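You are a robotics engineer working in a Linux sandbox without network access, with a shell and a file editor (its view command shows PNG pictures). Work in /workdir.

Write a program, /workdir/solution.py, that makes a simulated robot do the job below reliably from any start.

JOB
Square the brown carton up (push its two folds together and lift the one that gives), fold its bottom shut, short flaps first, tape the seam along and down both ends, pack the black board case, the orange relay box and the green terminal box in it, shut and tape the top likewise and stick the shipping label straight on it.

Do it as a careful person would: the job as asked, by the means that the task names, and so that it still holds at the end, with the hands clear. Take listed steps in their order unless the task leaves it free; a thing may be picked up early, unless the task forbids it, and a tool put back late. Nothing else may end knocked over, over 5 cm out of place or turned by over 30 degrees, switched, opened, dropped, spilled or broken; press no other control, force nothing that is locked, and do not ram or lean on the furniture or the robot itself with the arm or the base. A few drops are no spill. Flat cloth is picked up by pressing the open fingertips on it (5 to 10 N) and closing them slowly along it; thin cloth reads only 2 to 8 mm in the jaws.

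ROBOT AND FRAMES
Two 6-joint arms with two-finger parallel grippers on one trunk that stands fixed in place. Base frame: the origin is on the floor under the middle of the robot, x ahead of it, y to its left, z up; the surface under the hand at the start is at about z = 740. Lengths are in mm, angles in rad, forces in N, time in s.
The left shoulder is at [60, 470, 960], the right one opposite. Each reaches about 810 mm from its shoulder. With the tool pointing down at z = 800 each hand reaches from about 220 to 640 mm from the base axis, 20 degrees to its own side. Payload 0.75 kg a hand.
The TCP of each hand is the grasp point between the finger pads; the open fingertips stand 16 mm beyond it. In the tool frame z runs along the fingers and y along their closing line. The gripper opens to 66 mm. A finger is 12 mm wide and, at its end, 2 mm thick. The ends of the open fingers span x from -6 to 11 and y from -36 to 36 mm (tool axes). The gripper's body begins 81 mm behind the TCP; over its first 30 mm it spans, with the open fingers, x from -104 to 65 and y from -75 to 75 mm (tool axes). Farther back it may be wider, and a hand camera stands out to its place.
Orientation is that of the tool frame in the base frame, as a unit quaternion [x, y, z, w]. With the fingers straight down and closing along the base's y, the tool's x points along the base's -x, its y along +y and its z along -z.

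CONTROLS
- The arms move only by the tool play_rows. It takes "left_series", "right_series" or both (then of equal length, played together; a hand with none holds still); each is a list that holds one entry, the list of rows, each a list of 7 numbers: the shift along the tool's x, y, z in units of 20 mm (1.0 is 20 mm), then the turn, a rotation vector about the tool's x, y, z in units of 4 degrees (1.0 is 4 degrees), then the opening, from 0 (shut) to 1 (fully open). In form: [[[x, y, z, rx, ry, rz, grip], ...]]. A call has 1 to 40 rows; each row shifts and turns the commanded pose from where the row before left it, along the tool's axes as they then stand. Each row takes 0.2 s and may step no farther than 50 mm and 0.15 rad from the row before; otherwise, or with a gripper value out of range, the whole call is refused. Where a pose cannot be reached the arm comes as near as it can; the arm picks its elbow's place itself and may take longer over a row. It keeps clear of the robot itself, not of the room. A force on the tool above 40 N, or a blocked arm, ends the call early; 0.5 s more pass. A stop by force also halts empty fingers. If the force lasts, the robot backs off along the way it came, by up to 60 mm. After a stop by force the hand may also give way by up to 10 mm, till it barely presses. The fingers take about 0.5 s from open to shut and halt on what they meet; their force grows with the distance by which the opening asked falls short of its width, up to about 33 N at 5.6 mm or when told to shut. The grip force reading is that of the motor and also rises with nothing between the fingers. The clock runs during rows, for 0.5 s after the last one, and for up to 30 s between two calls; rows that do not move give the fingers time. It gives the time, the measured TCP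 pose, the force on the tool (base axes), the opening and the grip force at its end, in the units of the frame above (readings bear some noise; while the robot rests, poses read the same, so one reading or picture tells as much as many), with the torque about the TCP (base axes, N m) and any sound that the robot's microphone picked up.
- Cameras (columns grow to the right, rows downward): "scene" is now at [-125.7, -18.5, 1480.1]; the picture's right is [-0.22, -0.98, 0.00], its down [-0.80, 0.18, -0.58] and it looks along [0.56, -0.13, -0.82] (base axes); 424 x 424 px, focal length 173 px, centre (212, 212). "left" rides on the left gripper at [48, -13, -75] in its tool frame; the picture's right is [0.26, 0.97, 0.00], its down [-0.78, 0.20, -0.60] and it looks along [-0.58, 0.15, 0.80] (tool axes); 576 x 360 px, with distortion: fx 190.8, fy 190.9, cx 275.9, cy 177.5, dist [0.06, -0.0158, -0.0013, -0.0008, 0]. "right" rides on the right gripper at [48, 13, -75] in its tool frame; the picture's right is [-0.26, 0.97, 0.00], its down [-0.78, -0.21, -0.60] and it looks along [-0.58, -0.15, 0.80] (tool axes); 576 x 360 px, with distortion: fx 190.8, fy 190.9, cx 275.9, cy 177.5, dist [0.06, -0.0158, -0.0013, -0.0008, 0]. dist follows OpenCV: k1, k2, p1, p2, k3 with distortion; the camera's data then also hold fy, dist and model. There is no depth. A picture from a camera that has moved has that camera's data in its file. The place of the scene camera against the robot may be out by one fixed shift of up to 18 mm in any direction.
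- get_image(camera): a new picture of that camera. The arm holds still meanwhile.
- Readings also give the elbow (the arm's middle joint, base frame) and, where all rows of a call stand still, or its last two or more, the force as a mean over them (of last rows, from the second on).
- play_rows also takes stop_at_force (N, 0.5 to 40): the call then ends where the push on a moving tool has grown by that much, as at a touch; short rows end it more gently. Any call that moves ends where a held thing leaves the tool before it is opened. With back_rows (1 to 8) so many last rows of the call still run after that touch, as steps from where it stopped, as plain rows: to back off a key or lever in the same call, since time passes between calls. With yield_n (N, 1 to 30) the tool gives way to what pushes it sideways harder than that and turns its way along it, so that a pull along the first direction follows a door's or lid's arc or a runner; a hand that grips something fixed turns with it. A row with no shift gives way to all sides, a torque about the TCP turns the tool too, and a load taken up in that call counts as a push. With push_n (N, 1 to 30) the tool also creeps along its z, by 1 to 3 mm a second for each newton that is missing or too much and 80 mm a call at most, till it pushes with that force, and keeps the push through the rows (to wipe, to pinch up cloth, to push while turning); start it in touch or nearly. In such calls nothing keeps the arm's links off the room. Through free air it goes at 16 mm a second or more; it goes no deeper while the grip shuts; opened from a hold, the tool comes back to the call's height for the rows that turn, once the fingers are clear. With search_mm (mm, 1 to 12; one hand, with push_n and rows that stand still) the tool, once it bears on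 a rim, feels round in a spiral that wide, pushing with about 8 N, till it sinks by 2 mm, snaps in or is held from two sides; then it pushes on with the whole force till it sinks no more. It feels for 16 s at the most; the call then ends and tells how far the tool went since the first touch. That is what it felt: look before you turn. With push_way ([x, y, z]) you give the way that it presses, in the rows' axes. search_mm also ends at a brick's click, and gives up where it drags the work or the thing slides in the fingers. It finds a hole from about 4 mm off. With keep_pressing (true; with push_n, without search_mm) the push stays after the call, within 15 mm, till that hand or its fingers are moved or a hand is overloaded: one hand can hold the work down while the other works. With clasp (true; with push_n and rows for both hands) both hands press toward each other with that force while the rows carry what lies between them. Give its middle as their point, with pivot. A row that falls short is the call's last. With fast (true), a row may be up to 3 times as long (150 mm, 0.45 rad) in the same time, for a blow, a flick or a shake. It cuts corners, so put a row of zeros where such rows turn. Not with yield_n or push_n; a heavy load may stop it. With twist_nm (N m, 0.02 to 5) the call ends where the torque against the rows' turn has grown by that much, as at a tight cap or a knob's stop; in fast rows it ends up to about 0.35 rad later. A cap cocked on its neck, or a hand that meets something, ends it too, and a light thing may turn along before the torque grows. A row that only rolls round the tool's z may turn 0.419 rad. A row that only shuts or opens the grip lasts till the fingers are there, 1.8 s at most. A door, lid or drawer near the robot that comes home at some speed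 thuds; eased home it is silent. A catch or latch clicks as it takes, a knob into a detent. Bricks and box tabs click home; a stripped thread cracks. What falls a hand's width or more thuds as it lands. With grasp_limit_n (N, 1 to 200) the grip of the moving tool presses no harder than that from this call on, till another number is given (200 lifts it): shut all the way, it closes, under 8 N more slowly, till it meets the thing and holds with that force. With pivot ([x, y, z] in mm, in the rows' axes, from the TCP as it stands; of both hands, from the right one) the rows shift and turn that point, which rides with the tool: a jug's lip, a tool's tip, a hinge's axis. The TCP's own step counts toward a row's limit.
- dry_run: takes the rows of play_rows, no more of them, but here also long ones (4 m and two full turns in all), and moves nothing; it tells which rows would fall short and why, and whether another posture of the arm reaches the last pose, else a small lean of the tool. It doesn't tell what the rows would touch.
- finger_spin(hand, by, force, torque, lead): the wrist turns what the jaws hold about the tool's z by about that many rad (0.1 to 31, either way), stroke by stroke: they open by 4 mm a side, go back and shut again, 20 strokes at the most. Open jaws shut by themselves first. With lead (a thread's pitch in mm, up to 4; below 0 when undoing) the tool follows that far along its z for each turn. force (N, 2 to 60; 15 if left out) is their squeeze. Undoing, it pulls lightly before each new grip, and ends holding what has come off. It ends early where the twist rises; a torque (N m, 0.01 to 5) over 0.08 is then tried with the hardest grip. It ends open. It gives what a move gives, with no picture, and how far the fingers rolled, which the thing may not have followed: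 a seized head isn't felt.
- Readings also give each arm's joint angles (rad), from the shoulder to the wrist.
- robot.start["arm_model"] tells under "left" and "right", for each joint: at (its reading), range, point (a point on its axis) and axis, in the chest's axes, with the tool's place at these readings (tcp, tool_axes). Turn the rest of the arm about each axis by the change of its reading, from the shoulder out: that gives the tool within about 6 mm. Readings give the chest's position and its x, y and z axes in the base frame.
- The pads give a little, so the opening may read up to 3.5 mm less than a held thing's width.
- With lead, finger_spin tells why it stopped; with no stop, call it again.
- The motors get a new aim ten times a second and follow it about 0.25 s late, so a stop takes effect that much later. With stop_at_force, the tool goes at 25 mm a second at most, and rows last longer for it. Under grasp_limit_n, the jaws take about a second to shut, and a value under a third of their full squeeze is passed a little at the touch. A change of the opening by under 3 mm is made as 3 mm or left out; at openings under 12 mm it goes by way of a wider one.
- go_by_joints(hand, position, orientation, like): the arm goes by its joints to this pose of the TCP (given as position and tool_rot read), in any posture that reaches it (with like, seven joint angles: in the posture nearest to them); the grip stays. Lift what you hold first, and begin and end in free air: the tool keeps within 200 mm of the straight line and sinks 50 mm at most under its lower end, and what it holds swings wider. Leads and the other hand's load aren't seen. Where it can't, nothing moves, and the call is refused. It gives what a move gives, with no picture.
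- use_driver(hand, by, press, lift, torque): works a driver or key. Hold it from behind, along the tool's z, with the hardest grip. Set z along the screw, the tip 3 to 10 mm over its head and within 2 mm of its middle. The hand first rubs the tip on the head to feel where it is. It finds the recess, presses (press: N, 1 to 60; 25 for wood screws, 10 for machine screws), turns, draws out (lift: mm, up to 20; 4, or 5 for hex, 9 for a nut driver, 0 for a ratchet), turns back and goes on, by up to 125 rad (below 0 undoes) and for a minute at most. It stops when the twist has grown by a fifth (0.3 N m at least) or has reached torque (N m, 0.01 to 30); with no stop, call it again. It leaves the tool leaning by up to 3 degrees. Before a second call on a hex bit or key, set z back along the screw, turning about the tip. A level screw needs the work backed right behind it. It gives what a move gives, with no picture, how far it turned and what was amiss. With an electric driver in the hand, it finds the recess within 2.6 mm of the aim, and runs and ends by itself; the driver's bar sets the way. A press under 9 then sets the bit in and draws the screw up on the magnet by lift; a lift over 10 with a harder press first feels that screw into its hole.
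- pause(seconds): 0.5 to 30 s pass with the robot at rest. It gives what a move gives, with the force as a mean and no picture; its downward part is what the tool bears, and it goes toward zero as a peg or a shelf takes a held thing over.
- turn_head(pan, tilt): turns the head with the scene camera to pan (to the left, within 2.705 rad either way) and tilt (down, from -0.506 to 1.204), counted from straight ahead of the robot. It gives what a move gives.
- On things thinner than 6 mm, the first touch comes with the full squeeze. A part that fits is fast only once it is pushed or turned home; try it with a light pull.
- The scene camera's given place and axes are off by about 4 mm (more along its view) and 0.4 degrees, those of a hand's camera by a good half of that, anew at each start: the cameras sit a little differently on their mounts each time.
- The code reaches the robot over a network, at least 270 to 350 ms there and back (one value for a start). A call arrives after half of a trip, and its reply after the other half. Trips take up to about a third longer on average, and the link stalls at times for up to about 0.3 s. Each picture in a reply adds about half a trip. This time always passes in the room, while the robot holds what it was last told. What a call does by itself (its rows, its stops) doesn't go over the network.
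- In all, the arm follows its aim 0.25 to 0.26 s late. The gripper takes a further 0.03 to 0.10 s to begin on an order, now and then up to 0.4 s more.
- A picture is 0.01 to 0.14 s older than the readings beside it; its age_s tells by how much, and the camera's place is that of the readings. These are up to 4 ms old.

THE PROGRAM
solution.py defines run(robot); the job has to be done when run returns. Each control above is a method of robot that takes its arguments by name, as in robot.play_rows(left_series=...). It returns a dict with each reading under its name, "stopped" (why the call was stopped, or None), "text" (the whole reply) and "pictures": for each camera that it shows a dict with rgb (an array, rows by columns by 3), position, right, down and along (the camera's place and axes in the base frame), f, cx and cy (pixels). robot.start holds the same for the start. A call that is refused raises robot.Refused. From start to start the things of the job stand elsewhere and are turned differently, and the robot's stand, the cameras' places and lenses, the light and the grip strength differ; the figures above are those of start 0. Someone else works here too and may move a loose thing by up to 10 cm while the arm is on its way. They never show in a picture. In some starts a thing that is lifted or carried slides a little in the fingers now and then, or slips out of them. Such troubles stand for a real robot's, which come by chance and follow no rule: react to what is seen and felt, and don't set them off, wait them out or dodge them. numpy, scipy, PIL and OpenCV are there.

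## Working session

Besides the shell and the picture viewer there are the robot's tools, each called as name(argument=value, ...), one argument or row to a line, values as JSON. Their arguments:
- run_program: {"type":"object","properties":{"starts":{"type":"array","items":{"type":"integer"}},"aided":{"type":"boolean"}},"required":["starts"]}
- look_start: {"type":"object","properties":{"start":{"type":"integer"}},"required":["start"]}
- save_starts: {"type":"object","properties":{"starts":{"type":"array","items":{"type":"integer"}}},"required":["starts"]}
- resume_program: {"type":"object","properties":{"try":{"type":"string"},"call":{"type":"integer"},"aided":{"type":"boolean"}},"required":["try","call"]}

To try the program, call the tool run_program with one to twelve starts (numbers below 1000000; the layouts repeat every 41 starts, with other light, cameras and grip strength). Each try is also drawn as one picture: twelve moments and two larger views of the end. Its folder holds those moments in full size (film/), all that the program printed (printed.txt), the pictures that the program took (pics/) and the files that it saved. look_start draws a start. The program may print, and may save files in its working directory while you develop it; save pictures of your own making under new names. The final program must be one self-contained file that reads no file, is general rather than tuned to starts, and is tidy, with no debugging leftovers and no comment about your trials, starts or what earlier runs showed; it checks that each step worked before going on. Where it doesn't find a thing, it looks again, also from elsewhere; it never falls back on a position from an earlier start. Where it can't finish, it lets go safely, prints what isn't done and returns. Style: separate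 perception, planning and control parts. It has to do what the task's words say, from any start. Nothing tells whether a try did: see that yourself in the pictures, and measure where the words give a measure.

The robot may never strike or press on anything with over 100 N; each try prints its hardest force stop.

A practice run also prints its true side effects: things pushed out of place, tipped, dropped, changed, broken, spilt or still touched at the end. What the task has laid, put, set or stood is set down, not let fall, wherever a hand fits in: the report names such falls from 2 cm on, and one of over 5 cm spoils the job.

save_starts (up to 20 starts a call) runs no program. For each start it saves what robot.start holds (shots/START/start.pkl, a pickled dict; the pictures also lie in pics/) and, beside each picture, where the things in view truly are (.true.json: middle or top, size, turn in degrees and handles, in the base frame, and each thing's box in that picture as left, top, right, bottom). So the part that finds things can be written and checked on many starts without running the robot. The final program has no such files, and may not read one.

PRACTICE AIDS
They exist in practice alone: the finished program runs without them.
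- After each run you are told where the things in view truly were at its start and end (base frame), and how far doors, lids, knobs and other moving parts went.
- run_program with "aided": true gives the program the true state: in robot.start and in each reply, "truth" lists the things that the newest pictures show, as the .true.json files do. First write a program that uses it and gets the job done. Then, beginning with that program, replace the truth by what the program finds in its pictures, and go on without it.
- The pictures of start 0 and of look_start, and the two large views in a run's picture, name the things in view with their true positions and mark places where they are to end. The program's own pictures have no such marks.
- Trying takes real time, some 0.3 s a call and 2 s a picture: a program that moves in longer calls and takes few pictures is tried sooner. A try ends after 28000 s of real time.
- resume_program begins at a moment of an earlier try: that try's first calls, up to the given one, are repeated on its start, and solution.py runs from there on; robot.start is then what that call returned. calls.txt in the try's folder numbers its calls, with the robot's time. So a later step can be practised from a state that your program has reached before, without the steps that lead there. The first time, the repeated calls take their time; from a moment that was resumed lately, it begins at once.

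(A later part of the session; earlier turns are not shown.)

run_program(
  starts=[411,412,414,416,417,418,420,422,428,437,424,433],
)

```text
start 411: the program ran to its end; ended at 1821 s after 764 calls; force stops 0; side effects: none; picture: runs/093_start411/film.png
truly, at the start (base frame, mm): brown carton middle [418.0, -223.0, 742.0], turned -88.0 degrees; black board case middle [355.0, 125.0, 753.0], turned -2.0 degrees; brown carton inside top [376.0, -225.0, 818.0], turned -88.0 degrees; orange relay box middle [303.0, -68.0, 757.0], turned -179.0 degrees; green terminal box middle [476.0, -51.0, 755.0], turned 150.0 degrees; shipping label middle [506.0, 129.0, 815.0], turned -106.0 degrees; brown carton back wall middle [424.0, -373.0, 751.0], turned to 178.0 degrees (shut 90.0, open 0.0); brown carton back bottom flap middle [338.0, -376.0, 751.0], turned to 0.0 degrees (shut 90.0, open 0.0); label feeder middle [531.0, 122.0, 777.0], turned -106.0 degrees; brown carton back top flap middle [510.0, -369.0, 751.0], turned to 0.0 degrees (shut 90.0, open 0.0); brown carton front bottom flap middle [332.0, -226.0, 742.0], turned to 0.0 degrees (shut 90.0, open 0.0); brown carton left wall middle [416.0, -188.0, 748.0], turned to 2.0 degrees (shut 90.0, open 0.0); brown carton left bottom flap middle [334.0, -191.0, 748.0], turned to 0.0 degrees (shut 90.0, open 0.0); brown carton front top flap middle [504.0, -219.0, 742.0], turned to 0.0 degrees (shut 90.0, open 0.0); brown carton left top flap middle [499.0, -184.0, 748.0], turned to 0.0 degrees (shut 90.0, open 0.0); blue tape gun middle [466.0, -541.0, 769.0], turned -16.0 degrees
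truly, at the end (base frame, mm): shipping label middle [410.0, -157.0, 840.0], turned -154.0 degrees
truly, parts that move: brown carton back wall turns from 90 (shut) to 0 (open) degrees: 178 at the start, 45 to 178 on the way, 90.4 at the end; brown carton back bottom flap turns from 90 (shut) to 0 (open) degrees: 0 at the start, -2 to 90.3 on the way, 90 at the end; brown carton back top flap turns from 90 (shut) to 0 (open) degrees: 0 at the start, -65.1 to 90.3 on the way, 89.8 at the end; brown carton front bottom flap turns from 90 (shut) to 0 (open) degrees: 0 at the start, -1.5 to 90.3 on the way, 90 at the end; brown carton left wall turns from 90 (shut) to 0 (open) degrees: 2 at the start, 2 to 135 on the way, 89.6 at the end; brown carton left bottom flap turns from 90 (shut) to 0 (open) degrees: 0 at the start, 0 to 97.2 on the way, 89.7 at the end; brown carton front top flap turns from 90 (shut) to 0 (open) degrees: 0 at the start, -6.3 to 90.3 on the way, 90.3 at the end; brown carton left top flap turns from 90 (shut) to 0 (open) degrees: 0 at the start, 0 to 99.4 on the way, 90 at the end
The carton is packed, taped and labelled.

start 412: the program ran to its end; ended at 1772 s after 726 calls; force stops 0; side effects: none; picture: runs/093_start412/film.png
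truly, at the start (base frame, mm): black board case middle [463.0, 256.0, 753.0], turned 63.0 degrees; brown carton inside top [346.0, -107.0, 818.0], turned -72.0 degrees; orange relay box middle [345.0, 115.0, 757.0], turned -28.0 degrees; green terminal box middle [501.0, 108.0, 755.0], turned -76.0 degrees; shipping label middle [612.0, 157.0, 815.0], turned -77.0 degrees; brown carton left bottom flap middle [296.0, -86.0, 748.0], turned to 0.0 degrees (shut 90.0, open 0.0); brown carton front bottom flap middle [304.0, -120.0, 742.0], turned to 0.0 degrees (shut 90.0, open 0.0); brown carton left wall middle [375.0, -60.0, 748.0], turned to 2.0 degrees (shut 90.0, open 0.0); brown carton back bottom flap middle [351.0, -263.0, 751.0], turned to 0.0 degrees (shut 90.0, open 0.0); brown carton back wall middle [433.0, -236.0, 751.0], turned to 178.0 degrees (shut 90.0, open 0.0); brown carton left top flap middle [453.0, -34.0, 748.0], turned to 0.0 degrees (shut 90.0, open 0.0); brown carton front top flap middle [468.0, -66.0, 742.0], turned to 0.0 degrees (shut 90.0, open 0.0); brown carton back top flap middle [515.0, -209.0, 751.0], turned to 0.0 degrees (shut 90.0, open 0.0)
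truly, at the end (base frame, mm): shipping label middle [414.0, -140.0, 840.0], turned -149.0 degrees
truly, parts that move: brown carton left bottom flap turns from 90 (shut) to 0 (open) degrees: 0 at the start, 0 to 98.5 on the way, 89.7 at the end; brown carton front bottom flap turns from 90 (shut) to 0 (open) degrees: 0 at the start, -0.8 to 90.3 on the way, 90 at the end; brown carton left wall turns from 90 (shut) to 0 (open) degrees: 2 at the start, 2 to 135.1 on the way, 89.8 at the end; brown carton back bottom flap turns from 90 (shut) to 0 (open) degrees: 0 at the start, -2.1 to 90.3 on the way, 90 at the end; brown carton back wall turns from 90 (shut) to 0 (open) degrees: 178 at the start, 45 to 178 on the way, 90.2 at the end; brown carton left top flap turns from 90 (shut) to 0 (open) degrees: 0 at the start, 0 to 99.1 on the way, 90 at the end; brown carton front top flap turns from 90 (shut) to 0 (open) degrees: 0 at the start, -6.3 to 90.3 on the way, 90.3 at the end; brown carton back top flap turns from 90 (shut) to 0 (open) degrees: 0 at the start, -62.3 to 90.3 on the way, 89.7 at the end
The carton is packed, taped and labelled.

start 414: the program ran to its end; ended at 4701 s after 1584 calls; force stops 0; side effects: none; picture: runs/093_start414/film.png
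truly, at the start (base frame, mm): black board case middle [395.0, 218.0, 753.0], turned -117.0 degrees; brown carton inside top [454.0, -114.0, 818.0], turned -99.0 degrees; orange relay box middle [318.0, -19.0, 757.0], turned 74.0 degrees; green terminal box middle [378.0, 93.0, 755.0], turned -177.0 degrees; shipping label middle [510.0, 86.0, 815.0], turned -101.0 degrees; brown carton front bottom flap middle [411.0, -107.0, 742.0], turned to 0.0 degrees (shut 90.0, open 0.0); brown carton left bottom flap middle [420.0, -73.0, 748.0], turned to 0.0 degrees (shut 90.0, open 0.0); brown carton back bottom flap middle [386.0, -255.0, 751.0], turned to 0.0 degrees (shut 90.0, open 0.0); brown carton left wall middle [502.0, -87.0, 748.0], turned to 2.0 degrees (shut 90.0, open 0.0); brown carton back wall middle [471.0, -269.0, 751.0], turned to 178.0 degrees (shut 90.0, open 0.0); brown carton left top flap middle [583.0, -100.0, 748.0], turned to 0.0 degrees (shut 90.0, open 0.0); brown carton front top flap middle [581.0, -136.0, 742.0], turned to 0.0 degrees (shut 90.0, open 0.0); label feeder middle [536.0, 81.0, 777.0], turned -101.0 degrees; brown carton back top flap middle [556.0, -283.0, 751.0], turned to 0.0 degrees (shut 90.0, open 0.0)
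truly, at the end (base frame, mm): brown carton middle [449.0, -127.0, 790.0], turned -63.0 degrees; shipping label middle [411.0, -147.0, 840.0], turned -153.0 degrees
truly, parts that move: brown carton front bottom flap turns from 90 (shut) to 0 (open) degrees: 0 at the start, -1.1 to 90.3 on the way, 90 at the end; brown carton left bottom flap turns from 90 (shut) to 0 (open) degrees: 0 at the start, 0 to 100.4 on the way, 89.7 at the end; brown carton back bottom flap turns from 90 (shut) to 0 (open) degrees: 0 at the start, -1.6 to 90.3 on the way, 90 at the end; brown carton left wall turns from 90 (shut) to 0 (open) degrees: 2 at the start, 2 to 135 on the way, 89.7 at the end; brown carton back wall turns from 90 (shut) to 0 (open) degrees: 178 at the start, 45 to 178 on the way, 90.3 at the end; brown carton left top flap turns from 90 (shut) to 0 (open) degrees: 0 at the start, 0 to 90 on the way, 90 at the end; brown carton front top flap turns from 90 (shut) to 0 (open) degrees: 0 at the start, -6.4 to 90.3 on the way, 90.3 at the end; brown carton back top flap turns from 90 (shut) to 0 (open) degrees: 0 at the start, -69 to 90.3 on the way, 89.8 at the end
Trouble: a move ended early: stopped in row 10 (left hand): the held thing left the tool; the commanded pose is now the measured one
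Trouble: the orange relay box is not to be seen
Trouble: the orange relay box is not to be seen
Trouble: the orange relay box is not to be seen
Trouble: the orange relay box is not to be seen
Trouble: the orange relay box is not to be seen
Trouble: the orange relay box is not to be seen
Trouble: the orange relay box is not to be seen
Trouble: the orange relay box is not to be seen
Trouble: the orange relay box is not to be seen
Trouble: the orange relay box is not to be seen
Trouble: the orange relay box is not to be seen
Trouble: the orange relay box is not to be seen
Trouble: the orange relay box is not to be seen
Trouble: the orange relay box is not to be seen
Trouble: the orange relay box is not to be seen
Trouble: the orange relay box is not to be seen
Trouble: a move ended early: stopped in row 6 (left hand): the held thing left the tool; the commanded pose is now the measured one
Trouble: a move ended early: stopped in row 1 (right hand): the held thing left the tool; the commanded pose is now the measured one
The carton is packed, taped and labelled.

start 416: the program ran to its end; ended at 1802 s after 758 calls; force stops 0; side effects: none; picture: runs/093_start416/film.png
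truly, at the start (base frame, mm): brown carton middle [429.0, -152.0, 742.0], turned -63.0 degrees; black board case middle [420.0, 177.0, 753.0], turned 167.0 degrees; brown carton inside top [391.0, -171.0, 818.0], turned -63.0 degrees; orange relay box middle [321.0, 63.0, 757.0], turned -115.0 degrees; green terminal box middle [423.0, 57.0, 755.0], turned -67.0 degrees; shipping label middle [560.0, 103.0, 815.0], turned -99.0 degrees; brown carton left bottom flap middle [339.0, -158.0, 748.0], turned to 0.0 degrees (shut 90.0, open 0.0); brown carton front bottom flap middle [352.0, -191.0, 742.0], turned to 0.0 degrees (shut 90.0, open 0.0); brown carton left wall middle [413.0, -120.0, 748.0], turned to 2.0 degrees (shut 90.0, open 0.0); brown carton back bottom flap middle [419.0, -325.0, 751.0], turned to 0.0 degrees (shut 90.0, open 0.0); brown carton left top flap middle [486.0, -83.0, 748.0], turned to 0.0 degrees (shut 90.0, open 0.0); brown carton back wall middle [496.0, -285.0, 751.0], turned to 178.0 degrees (shut 90.0, open 0.0); brown carton front top flap middle [505.0, -113.0, 742.0], turned to 0.0 degrees (shut 90.0, open 0.0); brown carton back top flap middle [573.0, -246.0, 751.0], turned to 0.0 degrees (shut 90.0, open 0.0); blue tape gun middle [451.0, -501.0, 769.0], turned -10.0 degrees; label feeder middle [586.0, 99.0, 777.0], turned -99.0 degrees
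truly, at the end (base frame, mm): brown carton middle [454.0, -123.0, 790.0], turned -62.0 degrees; shipping label middle [415.0, -145.0, 840.0], turned -152.0 degrees
truly, parts that move: brown carton left bottom flap turns from 90 (shut) to 0 (open) degrees: 0 at the start, 0 to 100.3 on the way, 89.7 at the end; brown carton front bottom flap turns from 90 (shut) to 0 (open) degrees: 0 at the start, 0 to 90.3 on the way, 90 at the end; brown carton left wall turns from 90 (shut) to 0 (open) degrees: 2 at the start, 2 to 135 on the way, 89.6 at the end; brown carton back bottom flap turns from 90 (shut) to 0 (open) degrees: 0 at the start, -1.6 to 90.3 on the way, 90 at the end; brown carton left top flap turns from 90 (shut) to 0 (open) degrees: 0 at the start, 0 to 90 on the way, 90 at the end; brown carton back wall turns from 90 (shut) to 0 (open) degrees: 178 at the start, 45 to 178 on the way, 90.4 at the end; brown carton front top flap turns from 90 (shut) to 0 (open) degrees: 0 at the start, -6.6 to 90.3 on the way, 90.3 at the end; brown carton back top flap turns from 90 (shut) to 0 (open) degrees: 0 at the start, -65.6 to 90.3 on the way, 89.7 at the end
The carton is packed, taped and labelled.

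start 417: the program ran to its end; ended at 1760 s after 745 calls; force stops 0; side effects: none; picture: runs/093_start417/film.png
truly, at the start (base frame, mm): brown carton middle [399.0, -81.0, 742.0], turned -76.0 degrees; black board case middle [317.0, 337.0, 753.0], turned 176.0 degrees; brown carton inside top [358.0, -91.0, 818.0], turned -76.0 degrees; orange relay box middle [457.0, 278.0, 757.0], turned -7.0 degrees; green terminal box middle [439.0, 171.0, 755.0], turned 124.0 degrees; shipping label middle [572.0, 174.0, 815.0], turned -93.0 degrees; brown carton left bottom flap middle [310.0, -67.0, 748.0], turned to 0.0 degrees (shut 90.0, open 0.0); brown carton front bottom flap middle [315.0, -102.0, 742.0], turned to 0.0 degrees (shut 90.0, open 0.0); brown carton left wall middle [390.0, -47.0, 748.0], turned to 2.0 degrees (shut 90.0, open 0.0); brown carton left top flap middle [470.0, -27.0, 748.0], turned to 0.0 degrees (shut 90.0, open 0.0); brown carton back bottom flap middle [351.0, -247.0, 751.0], turned to 0.0 degrees (shut 90.0, open 0.0); brown carton front top flap middle [483.0, -60.0, 742.0], turned to 0.0 degrees (shut 90.0, open 0.0); brown carton back wall middle [435.0, -227.0, 751.0], turned to 178.0 degrees (shut 90.0, open 0.0); brown carton back top flap middle [519.0, -206.0, 751.0], turned to 0.0 degrees (shut 90.0, open 0.0); label feeder middle [598.0, 173.0, 777.0], turned -93.0 degrees; blue tape gun middle [416.0, -430.0, 769.0], turned 6.0 degrees
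truly, at the end (base frame, mm): brown carton middle [450.0, -124.0, 790.0], turned -62.0 degrees; shipping label middle [410.0, -148.0, 840.0], turned -152.0 degrees
truly, parts that move: brown carton left bottom flap turns from 90 (shut) to 0 (open) degrees: 0 at the start, 0 to 99.8 on the way, 89.7 at the end; brown carton front bottom flap turns from 90 (shut) to 0 (open) degrees: 0 at the start, -1.2 to 90.3 on the way, 90 at the end; brown carton left wall turns from 90 (shut) to 0 (open) degrees: 2 at the start, 2 to 135.1 on the way, 89.6 at the end; brown carton left top flap turns from 90 (shut) to 0 (open) degrees: 0 at the start, 0 to 98.9 on the way, 90 at the end; brown carton back bottom flap turns from 90 (shut) to 0 (open) degrees: 0 at the start, -3.3 to 90.3 on the way, 90 at the end; brown carton front top flap turns from 90 (shut) to 0 (open) degrees: 0 at the start, -7.5 to 90.3 on the way, 90.3 at the end; brown carton back wall turns from 90 (shut) to 0 (open) degrees: 178 at the start, 45 to 178 on the way, 90.4 at the end; brown carton back top flap turns from 90 (shut) to 0 (open) degrees: 0 at the start, -68.4 to 90.3 on the way, 89.8 at the end
The carton is packed, taped and labelled.

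start 418: the program ran to its end; ended at 1836 s after 781 calls; force stops 0; side effects: none; picture: runs/093_start418/film.png
truly, at the start (base frame, mm): brown carton middle [466.0, -260.0, 742.0], turned -83.0 degrees; black board case middle [417.0, 14.0, 753.0], turned -42.0 degrees; brown carton inside top [425.0, -265.0, 818.0], turned -83.0 degrees; orange relay box middle [564.0, 131.0, 757.0], turned 112.0 degrees; green terminal box middle [342.0, -122.0, 755.0], turned -112.0 degrees; shipping label middle [577.0, 1.0, 815.0], turned -87.0 degrees; brown carton left bottom flap middle [380.0, -235.0, 748.0], turned to 0.0 degrees (shut 90.0, open 0.0); brown carton front bottom flap middle [381.0, -270.0, 742.0], turned to 0.0 degrees (shut 90.0, open 0.0); brown carton left wall middle [462.0, -226.0, 748.0], turned to 2.0 degrees (shut 90.0, open 0.0); brown carton back bottom flap middle [398.0, -419.0, 751.0], turned to 0.0 degrees (shut 90.0, open 0.0); label feeder middle [603.0, 3.0, 777.0], turned -87.0 degrees; brown carton left top flap middle [544.0, -216.0, 748.0], turned to 0.0 degrees (shut 90.0, open 0.0); brown carton back wall middle [484.0, -409.0, 751.0], turned to 178.0 degrees (shut 90.0, open 0.0); brown carton front top flap middle [552.0, -250.0, 742.0], turned to 0.0 degrees (shut 90.0, open 0.0); brown carton back top flap middle [569.0, -399.0, 751.0], turned to 0.0 degrees (shut 90.0, open 0.0)
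truly, at the end (base frame, mm): brown carton middle [455.0, -138.0, 790.0], turned -63.0 degrees; shipping label middle [412.0, -161.0, 840.0], turned -153.0 degrees
truly, parts that move: brown carton left bottom flap turns from 90 (shut) to 0 (open) degrees: 0 at the start, 0 to 98 on the way, 89.7 at the end; brown carton front bottom flap turns from 90 (shut) to 0 (open) degrees: 0 at the start, -1.4 to 90.3 on the way, 90 at the end; brown carton left wall turns from 90 (shut) to 0 (open) degrees: 2 at the start, 2 to 135 on the way, 89.7 at the end; brown carton back bottom flap turns from 90 (shut) to 0 (open) degrees: 0 at the start, -1.6 to 90.3 on the way, 90 at the end; brown carton left top flap turns from 90 (shut) to 0 (open) degrees: 0 at the start, 0 to 90.8 on the way, 90 at the end; brown carton back wall turns from 90 (shut) to 0 (open) degrees: 178 at the start, 45 to 178 on the way, 90.3 at the end; brown carton front top flap turns from 90 (shut) to 0 (open) degrees: 0 at the start, -5.6 to 90.3 on the way, 90.3 at the end; brown carton back top flap turns from 90 (shut) to 0 (open) degrees: 0 at the start, -66.2 to 90.3 on the way, 89.7 at the end
The carton is packed, taped and labelled.

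start 420: the program ran to its end; ended at 2082 s after 893 calls; force stops 0; side effects: none; picture: runs/093_start420/film.png
truly, at the start (base frame, mm): black board case middle [344.0, 220.0, 753.0], turned 153.0 degrees; brown carton inside top [383.0, -135.0, 818.0], turned -90.0 degrees; orange relay box middle [414.0, 97.0, 757.0], turned 161.0 degrees; green terminal box middle [513.0, 223.0, 755.0], turned 39.0 degrees; shipping label middle [535.0, 110.0, 815.0], turned -90.0 degrees; brown carton left bottom flap middle [343.0, -100.0, 748.0], turned to 0.0 degrees (shut 90.0, open 0.0); brown carton front bottom flap middle [339.0, -135.0, 742.0], turned to 0.0 degrees (shut 90.0, open 0.0); brown carton left wall middle [425.0, -100.0, 748.0], turned to 2.0 degrees (shut 90.0, open 0.0); brown carton back bottom flap middle [339.0, -285.0, 751.0], turned to 0.0 degrees (shut 90.0, open 0.0); brown carton back wall middle [425.0, -285.0, 751.0], turned to 178.0 degrees (shut 90.0, open 0.0); brown carton left top flap middle [507.0, -100.0, 748.0], turned to 0.0 degrees (shut 90.0, open 0.0); brown carton front top flap middle [511.0, -135.0, 742.0], turned to 0.0 degrees (shut 90.0, open 0.0); brown carton back top flap middle [511.0, -285.0, 751.0], turned to 0.0 degrees (shut 90.0, open 0.0); label feeder middle [561.0, 110.0, 777.0], turned -90.0 degrees
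truly, at the end (base frame, mm): brown carton middle [442.0, -134.0, 790.0], turned -68.0 degrees; shipping label middle [398.0, -145.0, 840.0], turned -158.0 degrees
truly, parts that move: brown carton left bottom flap turns from 90 (shut) to 0 (open) degrees: 0 at the start, 0 to 90 on the way, 89.7 at the end; brown carton front bottom flap turns from 90 (shut) to 0 (open) degrees: 0 at the start, -9.8 to 90.3 on the way, 90 at the end; brown carton left wall turns from 90 (shut) to 0 (open) degrees: 2 at the start, 2 to 135.1 on the way, 89.6 at the end; brown carton back bottom flap turns from 90 (shut) to 0 (open) degrees: 0 at the start, -4.9 to 90.3 on the way, 90 at the end; brown carton back wall turns from 90 (shut) to 0 (open) degrees: 178 at the start, 45 to 178 on the way, 90.4 at the end; brown carton left top flap turns from 90 (shut) to 0 (open) degrees: 0 at the start, 0 to 104.6 on the way, 90 at the end; brown carton front top flap turns from 90 (shut) to 0 (open) degrees: 0 at the start, -7.6 to 90.3 on the way, 90.3 at the end; brown carton back top flap turns from 90 (shut) to 0 (open) degrees: 0 at the start, -65.7 to 90.4 on the way, 89.8 at the end
Trouble: the carton does not give
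Trouble: the left hand is held up
Trouble: the left hand is held up
Trouble: the left hand is held up
Trouble: a move ended early: stopped in row 3 (right hand): the held thing left the tool; the commanded pose is now the measured one
The carton is packed, taped and labelled.

start 422: the program ran to its end; ended at 2145 s after 887 calls; force stops 0; side effects: none; picture: runs/093_start422/film.png
truly, at the start (base frame, mm): brown carton middle [466.0, -225.0, 742.0], turned -75.0 degrees; black board case middle [519.0, 188.0, 753.0], turned -25.0 degrees; brown carton inside top [425.0, -236.0, 818.0], turned -75.0 degrees; orange relay box middle [328.0, 73.0, 757.0], turned -80.0 degrees; green terminal box middle [420.0, 10.0, 755.0], turned -35.0 degrees; shipping label middle [541.0, 44.0, 815.0], turned -76.0 degrees; brown carton back bottom flap middle [421.0, -392.0, 751.0], turned to 0.0 degrees (shut 90.0, open 0.0); brown carton back wall middle [504.0, -370.0, 751.0], turned to 178.0 degrees (shut 90.0, open 0.0); brown carton front bottom flap middle [382.0, -247.0, 742.0], turned to 0.0 degrees (shut 90.0, open 0.0); brown carton left bottom flap middle [377.0, -212.0, 748.0], turned to 0.0 degrees (shut 90.0, open 0.0); brown carton left wall middle [457.0, -191.0, 748.0], turned to 2.0 degrees (shut 90.0, open 0.0); brown carton back top flap middle [587.0, -348.0, 751.0], turned to 0.0 degrees (shut 90.0, open 0.0); label feeder middle [566.0, 50.0, 777.0], turned -76.0 degrees; blue tape gun middle [479.0, -563.0, 769.0], turned 20.0 degrees; brown carton left top flap middle [536.0, -170.0, 748.0], turned to 0.0 degrees (shut 90.0, open 0.0)
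truly, at the end (base frame, mm): brown carton middle [463.0, -131.0, 790.0], turned -56.0 degrees; shipping label middle [427.0, -155.0, 840.0], turned -145.0 degrees
truly, parts that move: brown carton back bottom flap turns from 90 (shut) to 0 (open) degrees: 0 at the start, -2.3 to 90.3 on the way, 90 at the end; brown carton back wall turns from 90 (shut) to 0 (open) degrees: 178 at the start, 45 to 178 on the way, 89.8 at the end; brown carton front bottom flap turns from 90 (shut) to 0 (open) degrees: 0 at the start, -0.4 to 90.3 on the way, 90 at the end; brown carton left bottom flap turns from 90 (shut) to 0 (open) degrees: 0 at the start, 0 to 99.9 on the way, 89.7 at the end; brown carton left wall turns from 90 (shut) to 0 (open) degrees: 2 at the start, 2 to 135.1 on the way, 90.2 at the end; brown carton back top flap turns from 90 (shut) to 0 (open) degrees: 0 at the start, -67.9 to 90.3 on the way, 89.8 at the end; brown carton left top flap turns from 90 (shut) to 0 (open) degrees: 0 at the start, 0 to 101.3 on the way, 90 at the end; brown carton front top flap turns from 90 (shut) to 0 (open) degrees: 0 at the start, -7.2 to 90.3 on the way, 90.3 at the end
Trouble: the left hand is held up
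The carton is packed, taped and labelled.

start 428: the program ran to its end; ended at 2661 s after 1134 calls; force stops 1, the hardest at 40 N; side effects: none; picture: runs/093_start428/film.png
truly, at the start (base frame, mm): brown carton middle [420.0, -157.0, 742.0], turned -87.0 degrees; black board case middle [372.0, 197.0, 753.0], turned -69.0 degrees; brown carton inside top [378.0, -159.0, 818.0], turned -87.0 degrees; orange relay box middle [312.0, 31.0, 757.0], turned 75.0 degrees; green terminal box middle [394.0, 44.0, 755.0], turned 81.0 degrees; shipping label middle [593.0, 116.0, 815.0], turned -124.0 degrees; brown carton back bottom flap middle [341.0, -311.0, 751.0], turned to 0.0 degrees (shut 90.0, open 0.0); brown carton back wall middle [427.0, -307.0, 751.0], turned to 178.0 degrees (shut 90.0, open 0.0); brown carton front bottom flap middle [333.0, -162.0, 742.0], turned to 0.0 degrees (shut 90.0, open 0.0); brown carton left bottom flap middle [336.0, -126.0, 748.0], turned to 0.0 degrees (shut 90.0, open 0.0); brown carton left wall middle [418.0, -122.0, 748.0], turned to 2.0 degrees (shut 90.0, open 0.0); brown carton back top flap middle [514.0, -302.0, 751.0], turned to 0.0 degrees (shut 90.0, open 0.0); brown carton front top flap middle [506.0, -153.0, 742.0], turned to 0.0 degrees (shut 90.0, open 0.0); brown carton left top flap middle [500.0, -118.0, 748.0], turned to 0.0 degrees (shut 90.0, open 0.0); label feeder middle [615.0, 102.0, 777.0], turned -124.0 degrees; blue tape gun middle [481.0, -508.0, 769.0], turned -5.0 degrees
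truly, at the end (base frame, mm): shipping label middle [417.0, -156.0, 840.0], turned -153.0 degrees
truly, parts that move: brown carton back bottom flap turns from 90 (shut) to 0 (open) degrees: 0 at the start, -2.2 to 90.3 on the way, 90 at the end; brown carton back wall turns from 90 (shut) to 0 (open) degrees: 178 at the start, 45 to 178 on the way, 90.5 at the end; brown carton front bottom flap turns from 90 (shut) to 0 (open) degrees: 0 at the start, -1.4 to 90.3 on the way, 90 at the end; brown carton left bottom flap turns from 90 (shut) to 0 (open) degrees: 0 at the start, 0 to 101.6 on the way, 89.7 at the end; brown carton left wall turns from 90 (shut) to 0 (open) degrees: 2 at the start, 2 to 135 on the way, 89.5 at the end; brown carton back top flap turns from 90 (shut) to 0 (open) degrees: 0 at the start, -69.1 to 90.3 on the way, 89.8 at the end; brown carton front top flap turns from 90 (shut) to 0 (open) degrees: 0 at the start, -6 to 90.3 on the way, 90.3 at the end; brown carton left top flap turns from 90 (shut) to 0 (open) degrees: 0 at the start, -0.2 to 90 on the way, 90 at the end
Trouble: the carton does not give
Trouble: the flat carton has been moved
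Trouble: a move ended early: stopped in row 6 (left hand): the force on the tool passed its limit at 40 N (the readings are from after the stop); the commanded pose is now the measured one
Trouble: the right fingers read 28 mm instead of 22 mm
Trouble: the right fingers read 27 mm instead of 22 mm
The carton is packed, taped and labelled.

start 437: the program ran to its end; ended at 2001 s after 834 calls; force stops 0; side effects: none; picture: runs/093_start437/film.png
truly, at the start (base frame, mm): black board case middle [583.0, 114.0, 753.0], turned 123.0 degrees; brown carton inside top [536.0, -256.0, 818.0], turned -94.0 degrees; orange relay box middle [406.0, -81.0, 757.0], turned -23.0 degrees; green terminal box middle [365.0, 28.0, 755.0], turned -50.0 degrees; shipping label middle [537.0, -31.0, 815.0], turned -97.0 degrees; label feeder middle [563.0, -34.0, 777.0], turned -97.0 degrees; brown carton left bottom flap middle [498.0, -218.0, 748.0], turned to 0.0 degrees (shut 90.0, open 0.0); brown carton front bottom flap middle [492.0, -252.0, 742.0], turned to 0.0 degrees (shut 90.0, open 0.0); brown carton back bottom flap middle [480.0, -402.0, 751.0], turned to 0.0 degrees (shut 90.0, open 0.0); brown carton left wall middle [580.0, -224.0, 748.0], turned to 2.0 degrees (shut 90.0, open 0.0); brown carton back wall middle [566.0, -408.0, 751.0], turned to 178.0 degrees (shut 90.0, open 0.0)
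truly, at the end (base frame, mm): brown carton middle [459.0, -165.0, 790.0], turned -58.0 degrees; shipping label middle [416.0, -186.0, 840.0], turned -148.0 degrees
truly, parts that move: brown carton left bottom flap turns from 90 (shut) to 0 (open) degrees: 0 at the start, 0 to 96.2 on the way, 89.7 at the end; brown carton front bottom flap turns from 90 (shut) to 0 (open) degrees: 0 at the start, -1.5 to 90.3 on the way, 90 at the end; brown carton back bottom flap turns from 90 (shut) to 0 (open) degrees: 0 at the start, -1.6 to 90.3 on the way, 90 at the end; brown carton left wall turns from 90 (shut) to 0 (open) degrees: 2 at the start, 2 to 135.1 on the way, 89.6 at the end; brown carton back wall turns from 90 (shut) to 0 (open) degrees: 178 at the start, 45 to 178 on the way, 90.4 at the end; brown carton left top flap turns from 90 (shut) to 0 (open) degrees: 0 at the start, 0 to 97.8 on the way, 90 at the end; brown carton front top flap turns from 90 (shut) to 0 (open) degrees: 0 at the start, -5.4 to 90.3 on the way, 90.3 at the end; brown carton back top flap turns from 90 (shut) to 0 (open) degrees: 0 at the start, -72.2 to 90.3 on the way, 89.8 at the end
The carton is packed, taped and labelled.

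start 424: the program ran to its end; ended at 2425 s after 1042 calls; force stops 0; side effects: none; picture: runs/093_start424/film.png
truly, at the start (base frame, mm): black board case middle [382.0, 118.0, 753.0], turned 82.0 degrees; brown carton inside top [386.0, -294.0, 818.0], turned 13.0 degrees; orange relay box middle [350.0, -17.0, 757.0], turned 111.0 degrees; green terminal box middle [442.0, -47.0, 755.0], turned -7.0 degrees; shipping label middle [562.0, 90.0, 815.0], turned -106.0 degrees; blue tape gun middle [454.0, -507.0, 769.0], turned 6.0 degrees; brown carton left bottom flap middle [361.0, -341.0, 748.0], turned to 0.0 degrees (shut 90.0, open 0.0); brown carton front bottom flap middle [396.0, -337.0, 742.0], turned to 0.0 degrees (shut 90.0, open 0.0); brown carton front top flap middle [356.0, -169.0, 742.0], turned to 0.0 degrees (shut 90.0, open 0.0); brown carton left top flap middle [323.0, -181.0, 748.0], turned to 0.0 degrees (shut 90.0, open 0.0); brown carton back bottom flap middle [542.0, -302.0, 751.0], turned to 0.0 degrees (shut 90.0, open 0.0); brown carton left wall middle [342.0, -261.0, 748.0], turned to 2.0 degrees (shut 90.0, open 0.0); brown carton back top flap middle [502.0, -134.0, 751.0], turned to 0.0 degrees (shut 90.0, open 0.0); label feeder middle [587.0, 83.0, 777.0], turned -106.0 degrees; brown carton back wall middle [522.0, -218.0, 751.0], turned to 178.0 degrees (shut 90.0, open 0.0); carton leaflet middle [763.0, -314.0, 873.0], turned -99.0 degrees
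truly, at the end (base frame, mm): brown carton middle [452.0, -122.0, 790.0], turned -59.0 degrees; shipping label middle [415.0, -148.0, 840.0], turned -149.0 degrees
truly, parts that move: brown carton left bottom flap turns from 90 (shut) to 0 (open) degrees: 0 at the start, 0 to 90 on the way, 89.7 at the end; brown carton front bottom flap turns from 90 (shut) to 0 (open) degrees: 0 at the start, -7.5 to 90.3 on the way, 90 at the end; brown carton front top flap turns from 90 (shut) to 0 (open) degrees: 0 at the start, -6.9 to 90.3 on the way, 90.3 at the end; brown carton left top flap turns from 90 (shut) to 0 (open) degrees: 0 at the start, 0 to 90 on the way, 90 at the end; brown carton back bottom flap turns from 90 (shut) to 0 (open) degrees: 0 at the start, -4.7 to 90.3 on the way, 90 at the end; brown carton left wall turns from 90 (shut) to 0 (open) degrees: 2 at the start, 2 to 135 on the way, 89.7 at the end; brown carton back top flap turns from 90 (shut) to 0 (open) degrees: 0 at the start, -69.4 to 90.3 on the way, 89.8 at the end; brown carton back wall turns from 90 (shut) to 0 (open) degrees: 178 at the start, 45 to 178 on the way, 90.3 at the end
Trouble: the left hand is held up
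The carton is packed, taped and labelled.

start 433: the program ran to its end; ended at 1947 s after 847 calls; force stops 0; side effects: none; picture: runs/093_start433/film.png
truly, at the start (base frame, mm): brown carton middle [454.0, -136.0, 742.0], turned -94.0 degrees; black board case middle [417.0, 189.0, 753.0], turned 1.0 degrees; brown carton inside top [412.0, -134.0, 818.0], turned -94.0 degrees; orange relay box middle [295.0, -13.0, 757.0], turned -111.0 degrees; green terminal box middle [406.0, 58.0, 755.0], turned -137.0 degrees; shipping label middle [572.0, 124.0, 815.0], turned -100.0 degrees; brown carton back bottom flap middle [358.0, -280.0, 751.0], turned to 0.0 degrees (shut 90.0, open 0.0); brown carton front bottom flap middle [368.0, -131.0, 742.0], turned to 0.0 degrees (shut 90.0, open 0.0); brown carton left bottom flap middle [374.0, -96.0, 748.0], turned to 0.0 degrees (shut 90.0, open 0.0); brown carton back wall middle [445.0, -286.0, 751.0], turned to 178.0 degrees (shut 90.0, open 0.0); brown carton left wall middle [456.0, -101.0, 748.0], turned to 2.0 degrees (shut 90.0, open 0.0); brown carton back top flap middle [531.0, -291.0, 751.0], turned to 0.0 degrees (shut 90.0, open 0.0); label feeder middle [598.0, 119.0, 777.0], turned -100.0 degrees; brown carton front top flap middle [540.0, -142.0, 742.0], turned to 0.0 degrees (shut 90.0, open 0.0); brown carton left top flap middle [539.0, -106.0, 748.0], turned to 0.0 degrees (shut 90.0, open 0.0); carton leaflet middle [729.0, -249.0, 873.0], turned -90.0 degrees
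truly, at the end (base frame, mm): brown carton middle [453.0, -130.0, 790.0], turned -61.0 degrees; shipping label middle [414.0, -149.0, 840.0], turned -151.0 degrees
truly, parts that move: brown carton back bottom flap turns from 90 (shut) to 0 (open) degrees: 0 at the start, -1.7 to 90.3 on the way, 90 at the end; brown carton front bottom flap turns from 90 (shut) to 0 (open) degrees: 0 at the start, -0.5 to 90.3 on the way, 90 at the end; brown carton left bottom flap turns from 90 (shut) to 0 (open) degrees: 0 at the start, 0 to 98.6 on the way, 89.7 at the end; brown carton back wall turns from 90 (shut) to 0 (open) degrees: 178 at the start, 45 to 178 on the way, 90.4 at the end; brown carton left wall turns from 90 (shut) to 0 (open) degrees: 2 at the start, 2 to 135.1 on the way, 89.6 at the end; brown carton back top flap turns from 90 (shut) to 0 (open) degrees: 0 at the start, -64.1 to 90.3 on the way, 89.7 at the end; brown carton front top flap turns from 90 (shut) to 0 (open) degrees: 0 at the start, -6.2 to 90.3 on the way, 90.3 at the end; brown carton left top flap turns from 90 (shut) to 0 (open) degrees: 0 at the start, 0 to 90 on the way, 90 at the end
Trouble: a move ended early: stopped in row 7 (left hand): the held thing left the tool; the commanded pose is now the measured one
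Trouble: the carton does not give
Trouble: a move ended early: stopped in row 7 (left hand): the held thing left the tool; the commanded pose is now the measured one
The carton is packed, taped and labelled.
```

```bash
cd /workdir && time python3 v/ver.py 093 411 412 414 416 417 418 && cp v/a.png v/a1.png && python3 v/ver.py 093 420 422 428 437 424 433 && cp v/a.png v/a2.png
```

```text
411 2 [93, 176]
412 2 [91, 176]
414 2 [122, 434]
416 2 [91, 177]
417 2 [89, 176]
418 2 [97, 184]
420 2 [117, 208]
422 3 [93, 133, 223]
real	0m0.921s
user	0m0.748s
sys	0m0.080s
Traceback (most recent call last):
  File "/workdir/v/ver.py", line 14, in <module>
    ims=[zoom(fs[a+1],(385,-165,900),34),hand(fs[a+2]),hand(fs[a+3]),hand(fs[inside[-1]]),zoom(fs[b+1],(385,-165,830),30),hand(fs[b+2]),hand(fs[b+3]),zoom(fs[-1],(395,-160,830),30)]
                                                                             ~~~~~~^^^^
IndexError: list index out of range
```

View /workdir/v/a1.png

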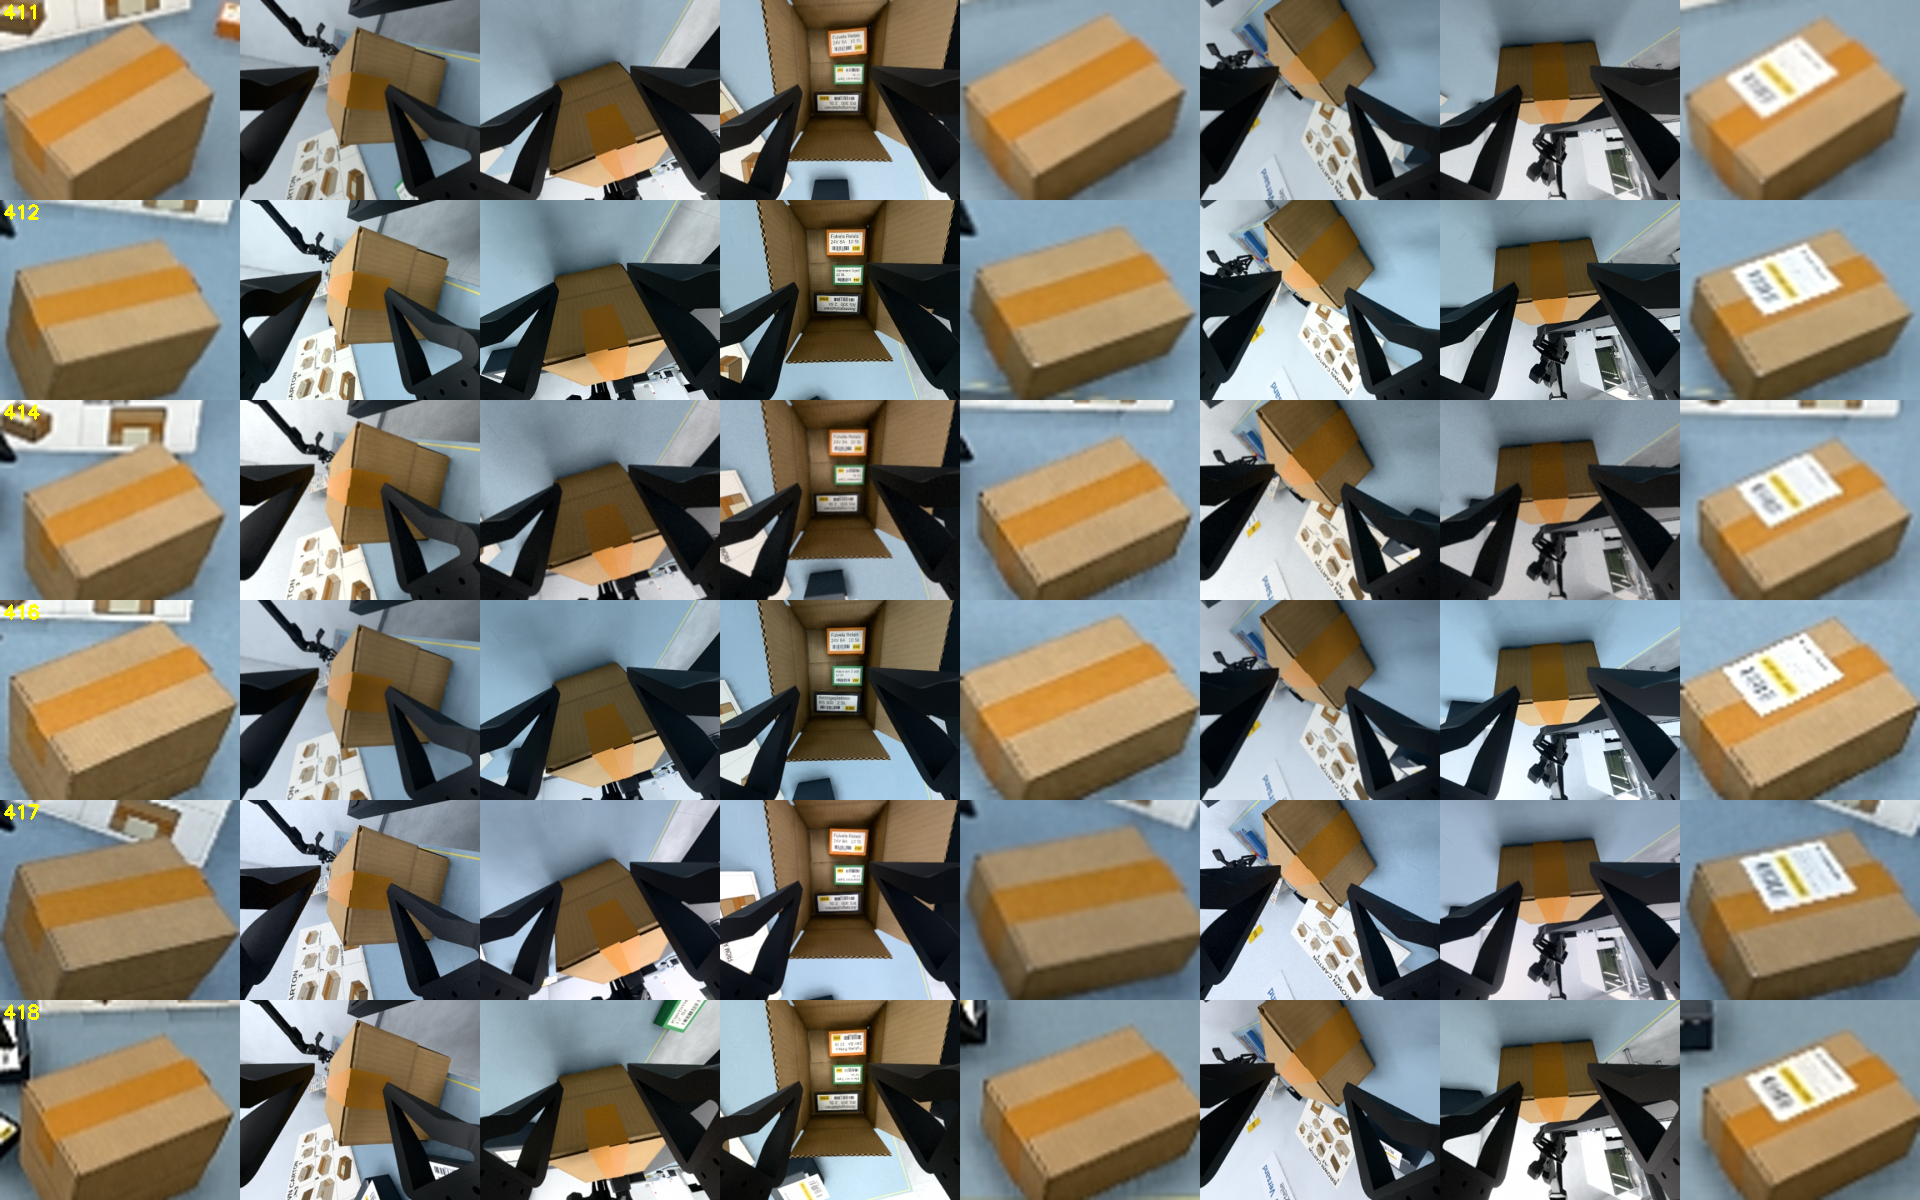

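View /workdir/v/a2.png

```text
The path /workdir/v/a2.png does not exist. Please provide a valid path.
```

```bash
cd /workdir && cat v/ver.py; ls runs/093_start422/pics | grep png | sed -n '88,140p' | tr '\n' ' '
```

```text
import sys,glob,os,json,cv2,numpy as np,re
run=sys.argv[1]; rows=[]
def zoom(f,at,half):
    c=json.load(open(f[:-4]+'.json')); d=np.array(at)-c['position']; z=d@c['along']; u=c['cx']+c['f']*(d@c['right'])/z; v=c['cy']+c['f']*(d@c['down'])/z
    return cv2.resize(cv2.getRectSubPix(cv2.imread(f),(int(half*2.4),half*2),(u,v)),(240,200),interpolation=cv2.INTER_CUBIC)
def hand(f): return cv2.resize(cv2.imread(f)[:,72:504],(240,200),interpolation=cv2.INTER_AREA)
for s in sys.argv[2:]:
    fs=sorted(glob.glob('runs/%s_start%s/pics/*.png'%(run,s)),key=lambda f:int(os.path.basename(f).split('_')[0])); q=''.join(os.path.basename(f).split('_')[1][0] for f in fs)
    m=[x.start() for x in re.finditer('(?=sslrs)',q) if q[x.start()-4:x.start()-1]=='rsl' or q[x.start()-3:x.start()]=='rsl' or 'rsl' in q[x.start()-6:x.start()]]
    print(s,len(m),m)
    a,b=m[0],m[-1]; first=a+4+q[a+4:b].index('rsl'+'s'*3) ; rs=[i for i in range(a+4,b) if q[i]=='r' and i<first]
    dist=lambda f:json.load(open(f[:-4]+'.json'))['position']
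    inside=[i for i in rs if np.hypot(dist(fs[i])[0]-385,dist(fs[i])[1]+255)<130 and dist(fs[i])[2]>960]
    ims=[zoom(fs[a+1],(385,-165,900),34),hand(fs[a+2]),hand(fs[a+3]),hand(fs[inside[-1]]),zoom(fs[b+1],(385,-165,830),30),hand(fs[b+2]),hand(fs[b+3]),zoom(fs[-1],(395,-160,830),30)]
    cv2.putText(ims[0],s,(3,18),0,.6,(0,255,255),2); rows.append(np.hstack(ims))
cv2.imwrite('v/a.png',np.vstack(rows))
313_scene.png 315_scene.png 318_right.png 319_scene.png 320_left.png 321_scene.png 338_scene.png 339_scene.png 342_left.png 347_right.png 348_scene.png 350_scene.png 354_scene.png 355_scene.png 356_scene.png 361_right.png 368_scene.png 370_right.png 371_scene.png 372_left.png 373_scene.png 377_scene.png 379_scene.png 381_scene.png 384_right.png 385_scene.png 386_left.png 387_scene.png 396_right.png 397_scene.png 398_left.png 399_scene.png 403_scene.png 405_scene.png 407_scene.png 409_scene.png 411_scene.png 413_scene.png 420_scene.png 422_scene.png 424_scene.png 426_scene.png 429_right.png 430_scene.png 431_left.png 432_scene.png 447_scene.png 448_scene.png 451_left.png 456_right.png 459_scene.png 460_scene.png 461_scene.png 
```

```bash
cd /workdir && sed -i 's/a,b=m\[0\],m\[-1\]/a,b=m[-2],m[-1]/' v/ver.py && python3 v/ver.py 093 420 422 428 437 424 433
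```

```text
420 2 [117, 208]
422 3 [93, 133, 223]
428 3 [122, 162, 301]
437 2 [104, 196]
424 3 [120, 207, 249]Traceback (most recent call last):
  File "/workdir/v/ver.py", line 14, in <module>
    ims=[zoom(fs[a+1],(385,-165,900),34),hand(fs[a+2]),hand(fs[a+3]),hand(fs[inside[-1]]),zoom(fs[b+1],(385,-165,830),30),hand(fs[b+2]),hand(fs[b+3]),zoom(fs[-1],(395,-160,830),30)]
                                                                             ~~~~~~^^^^
IndexError: list index out of range
```

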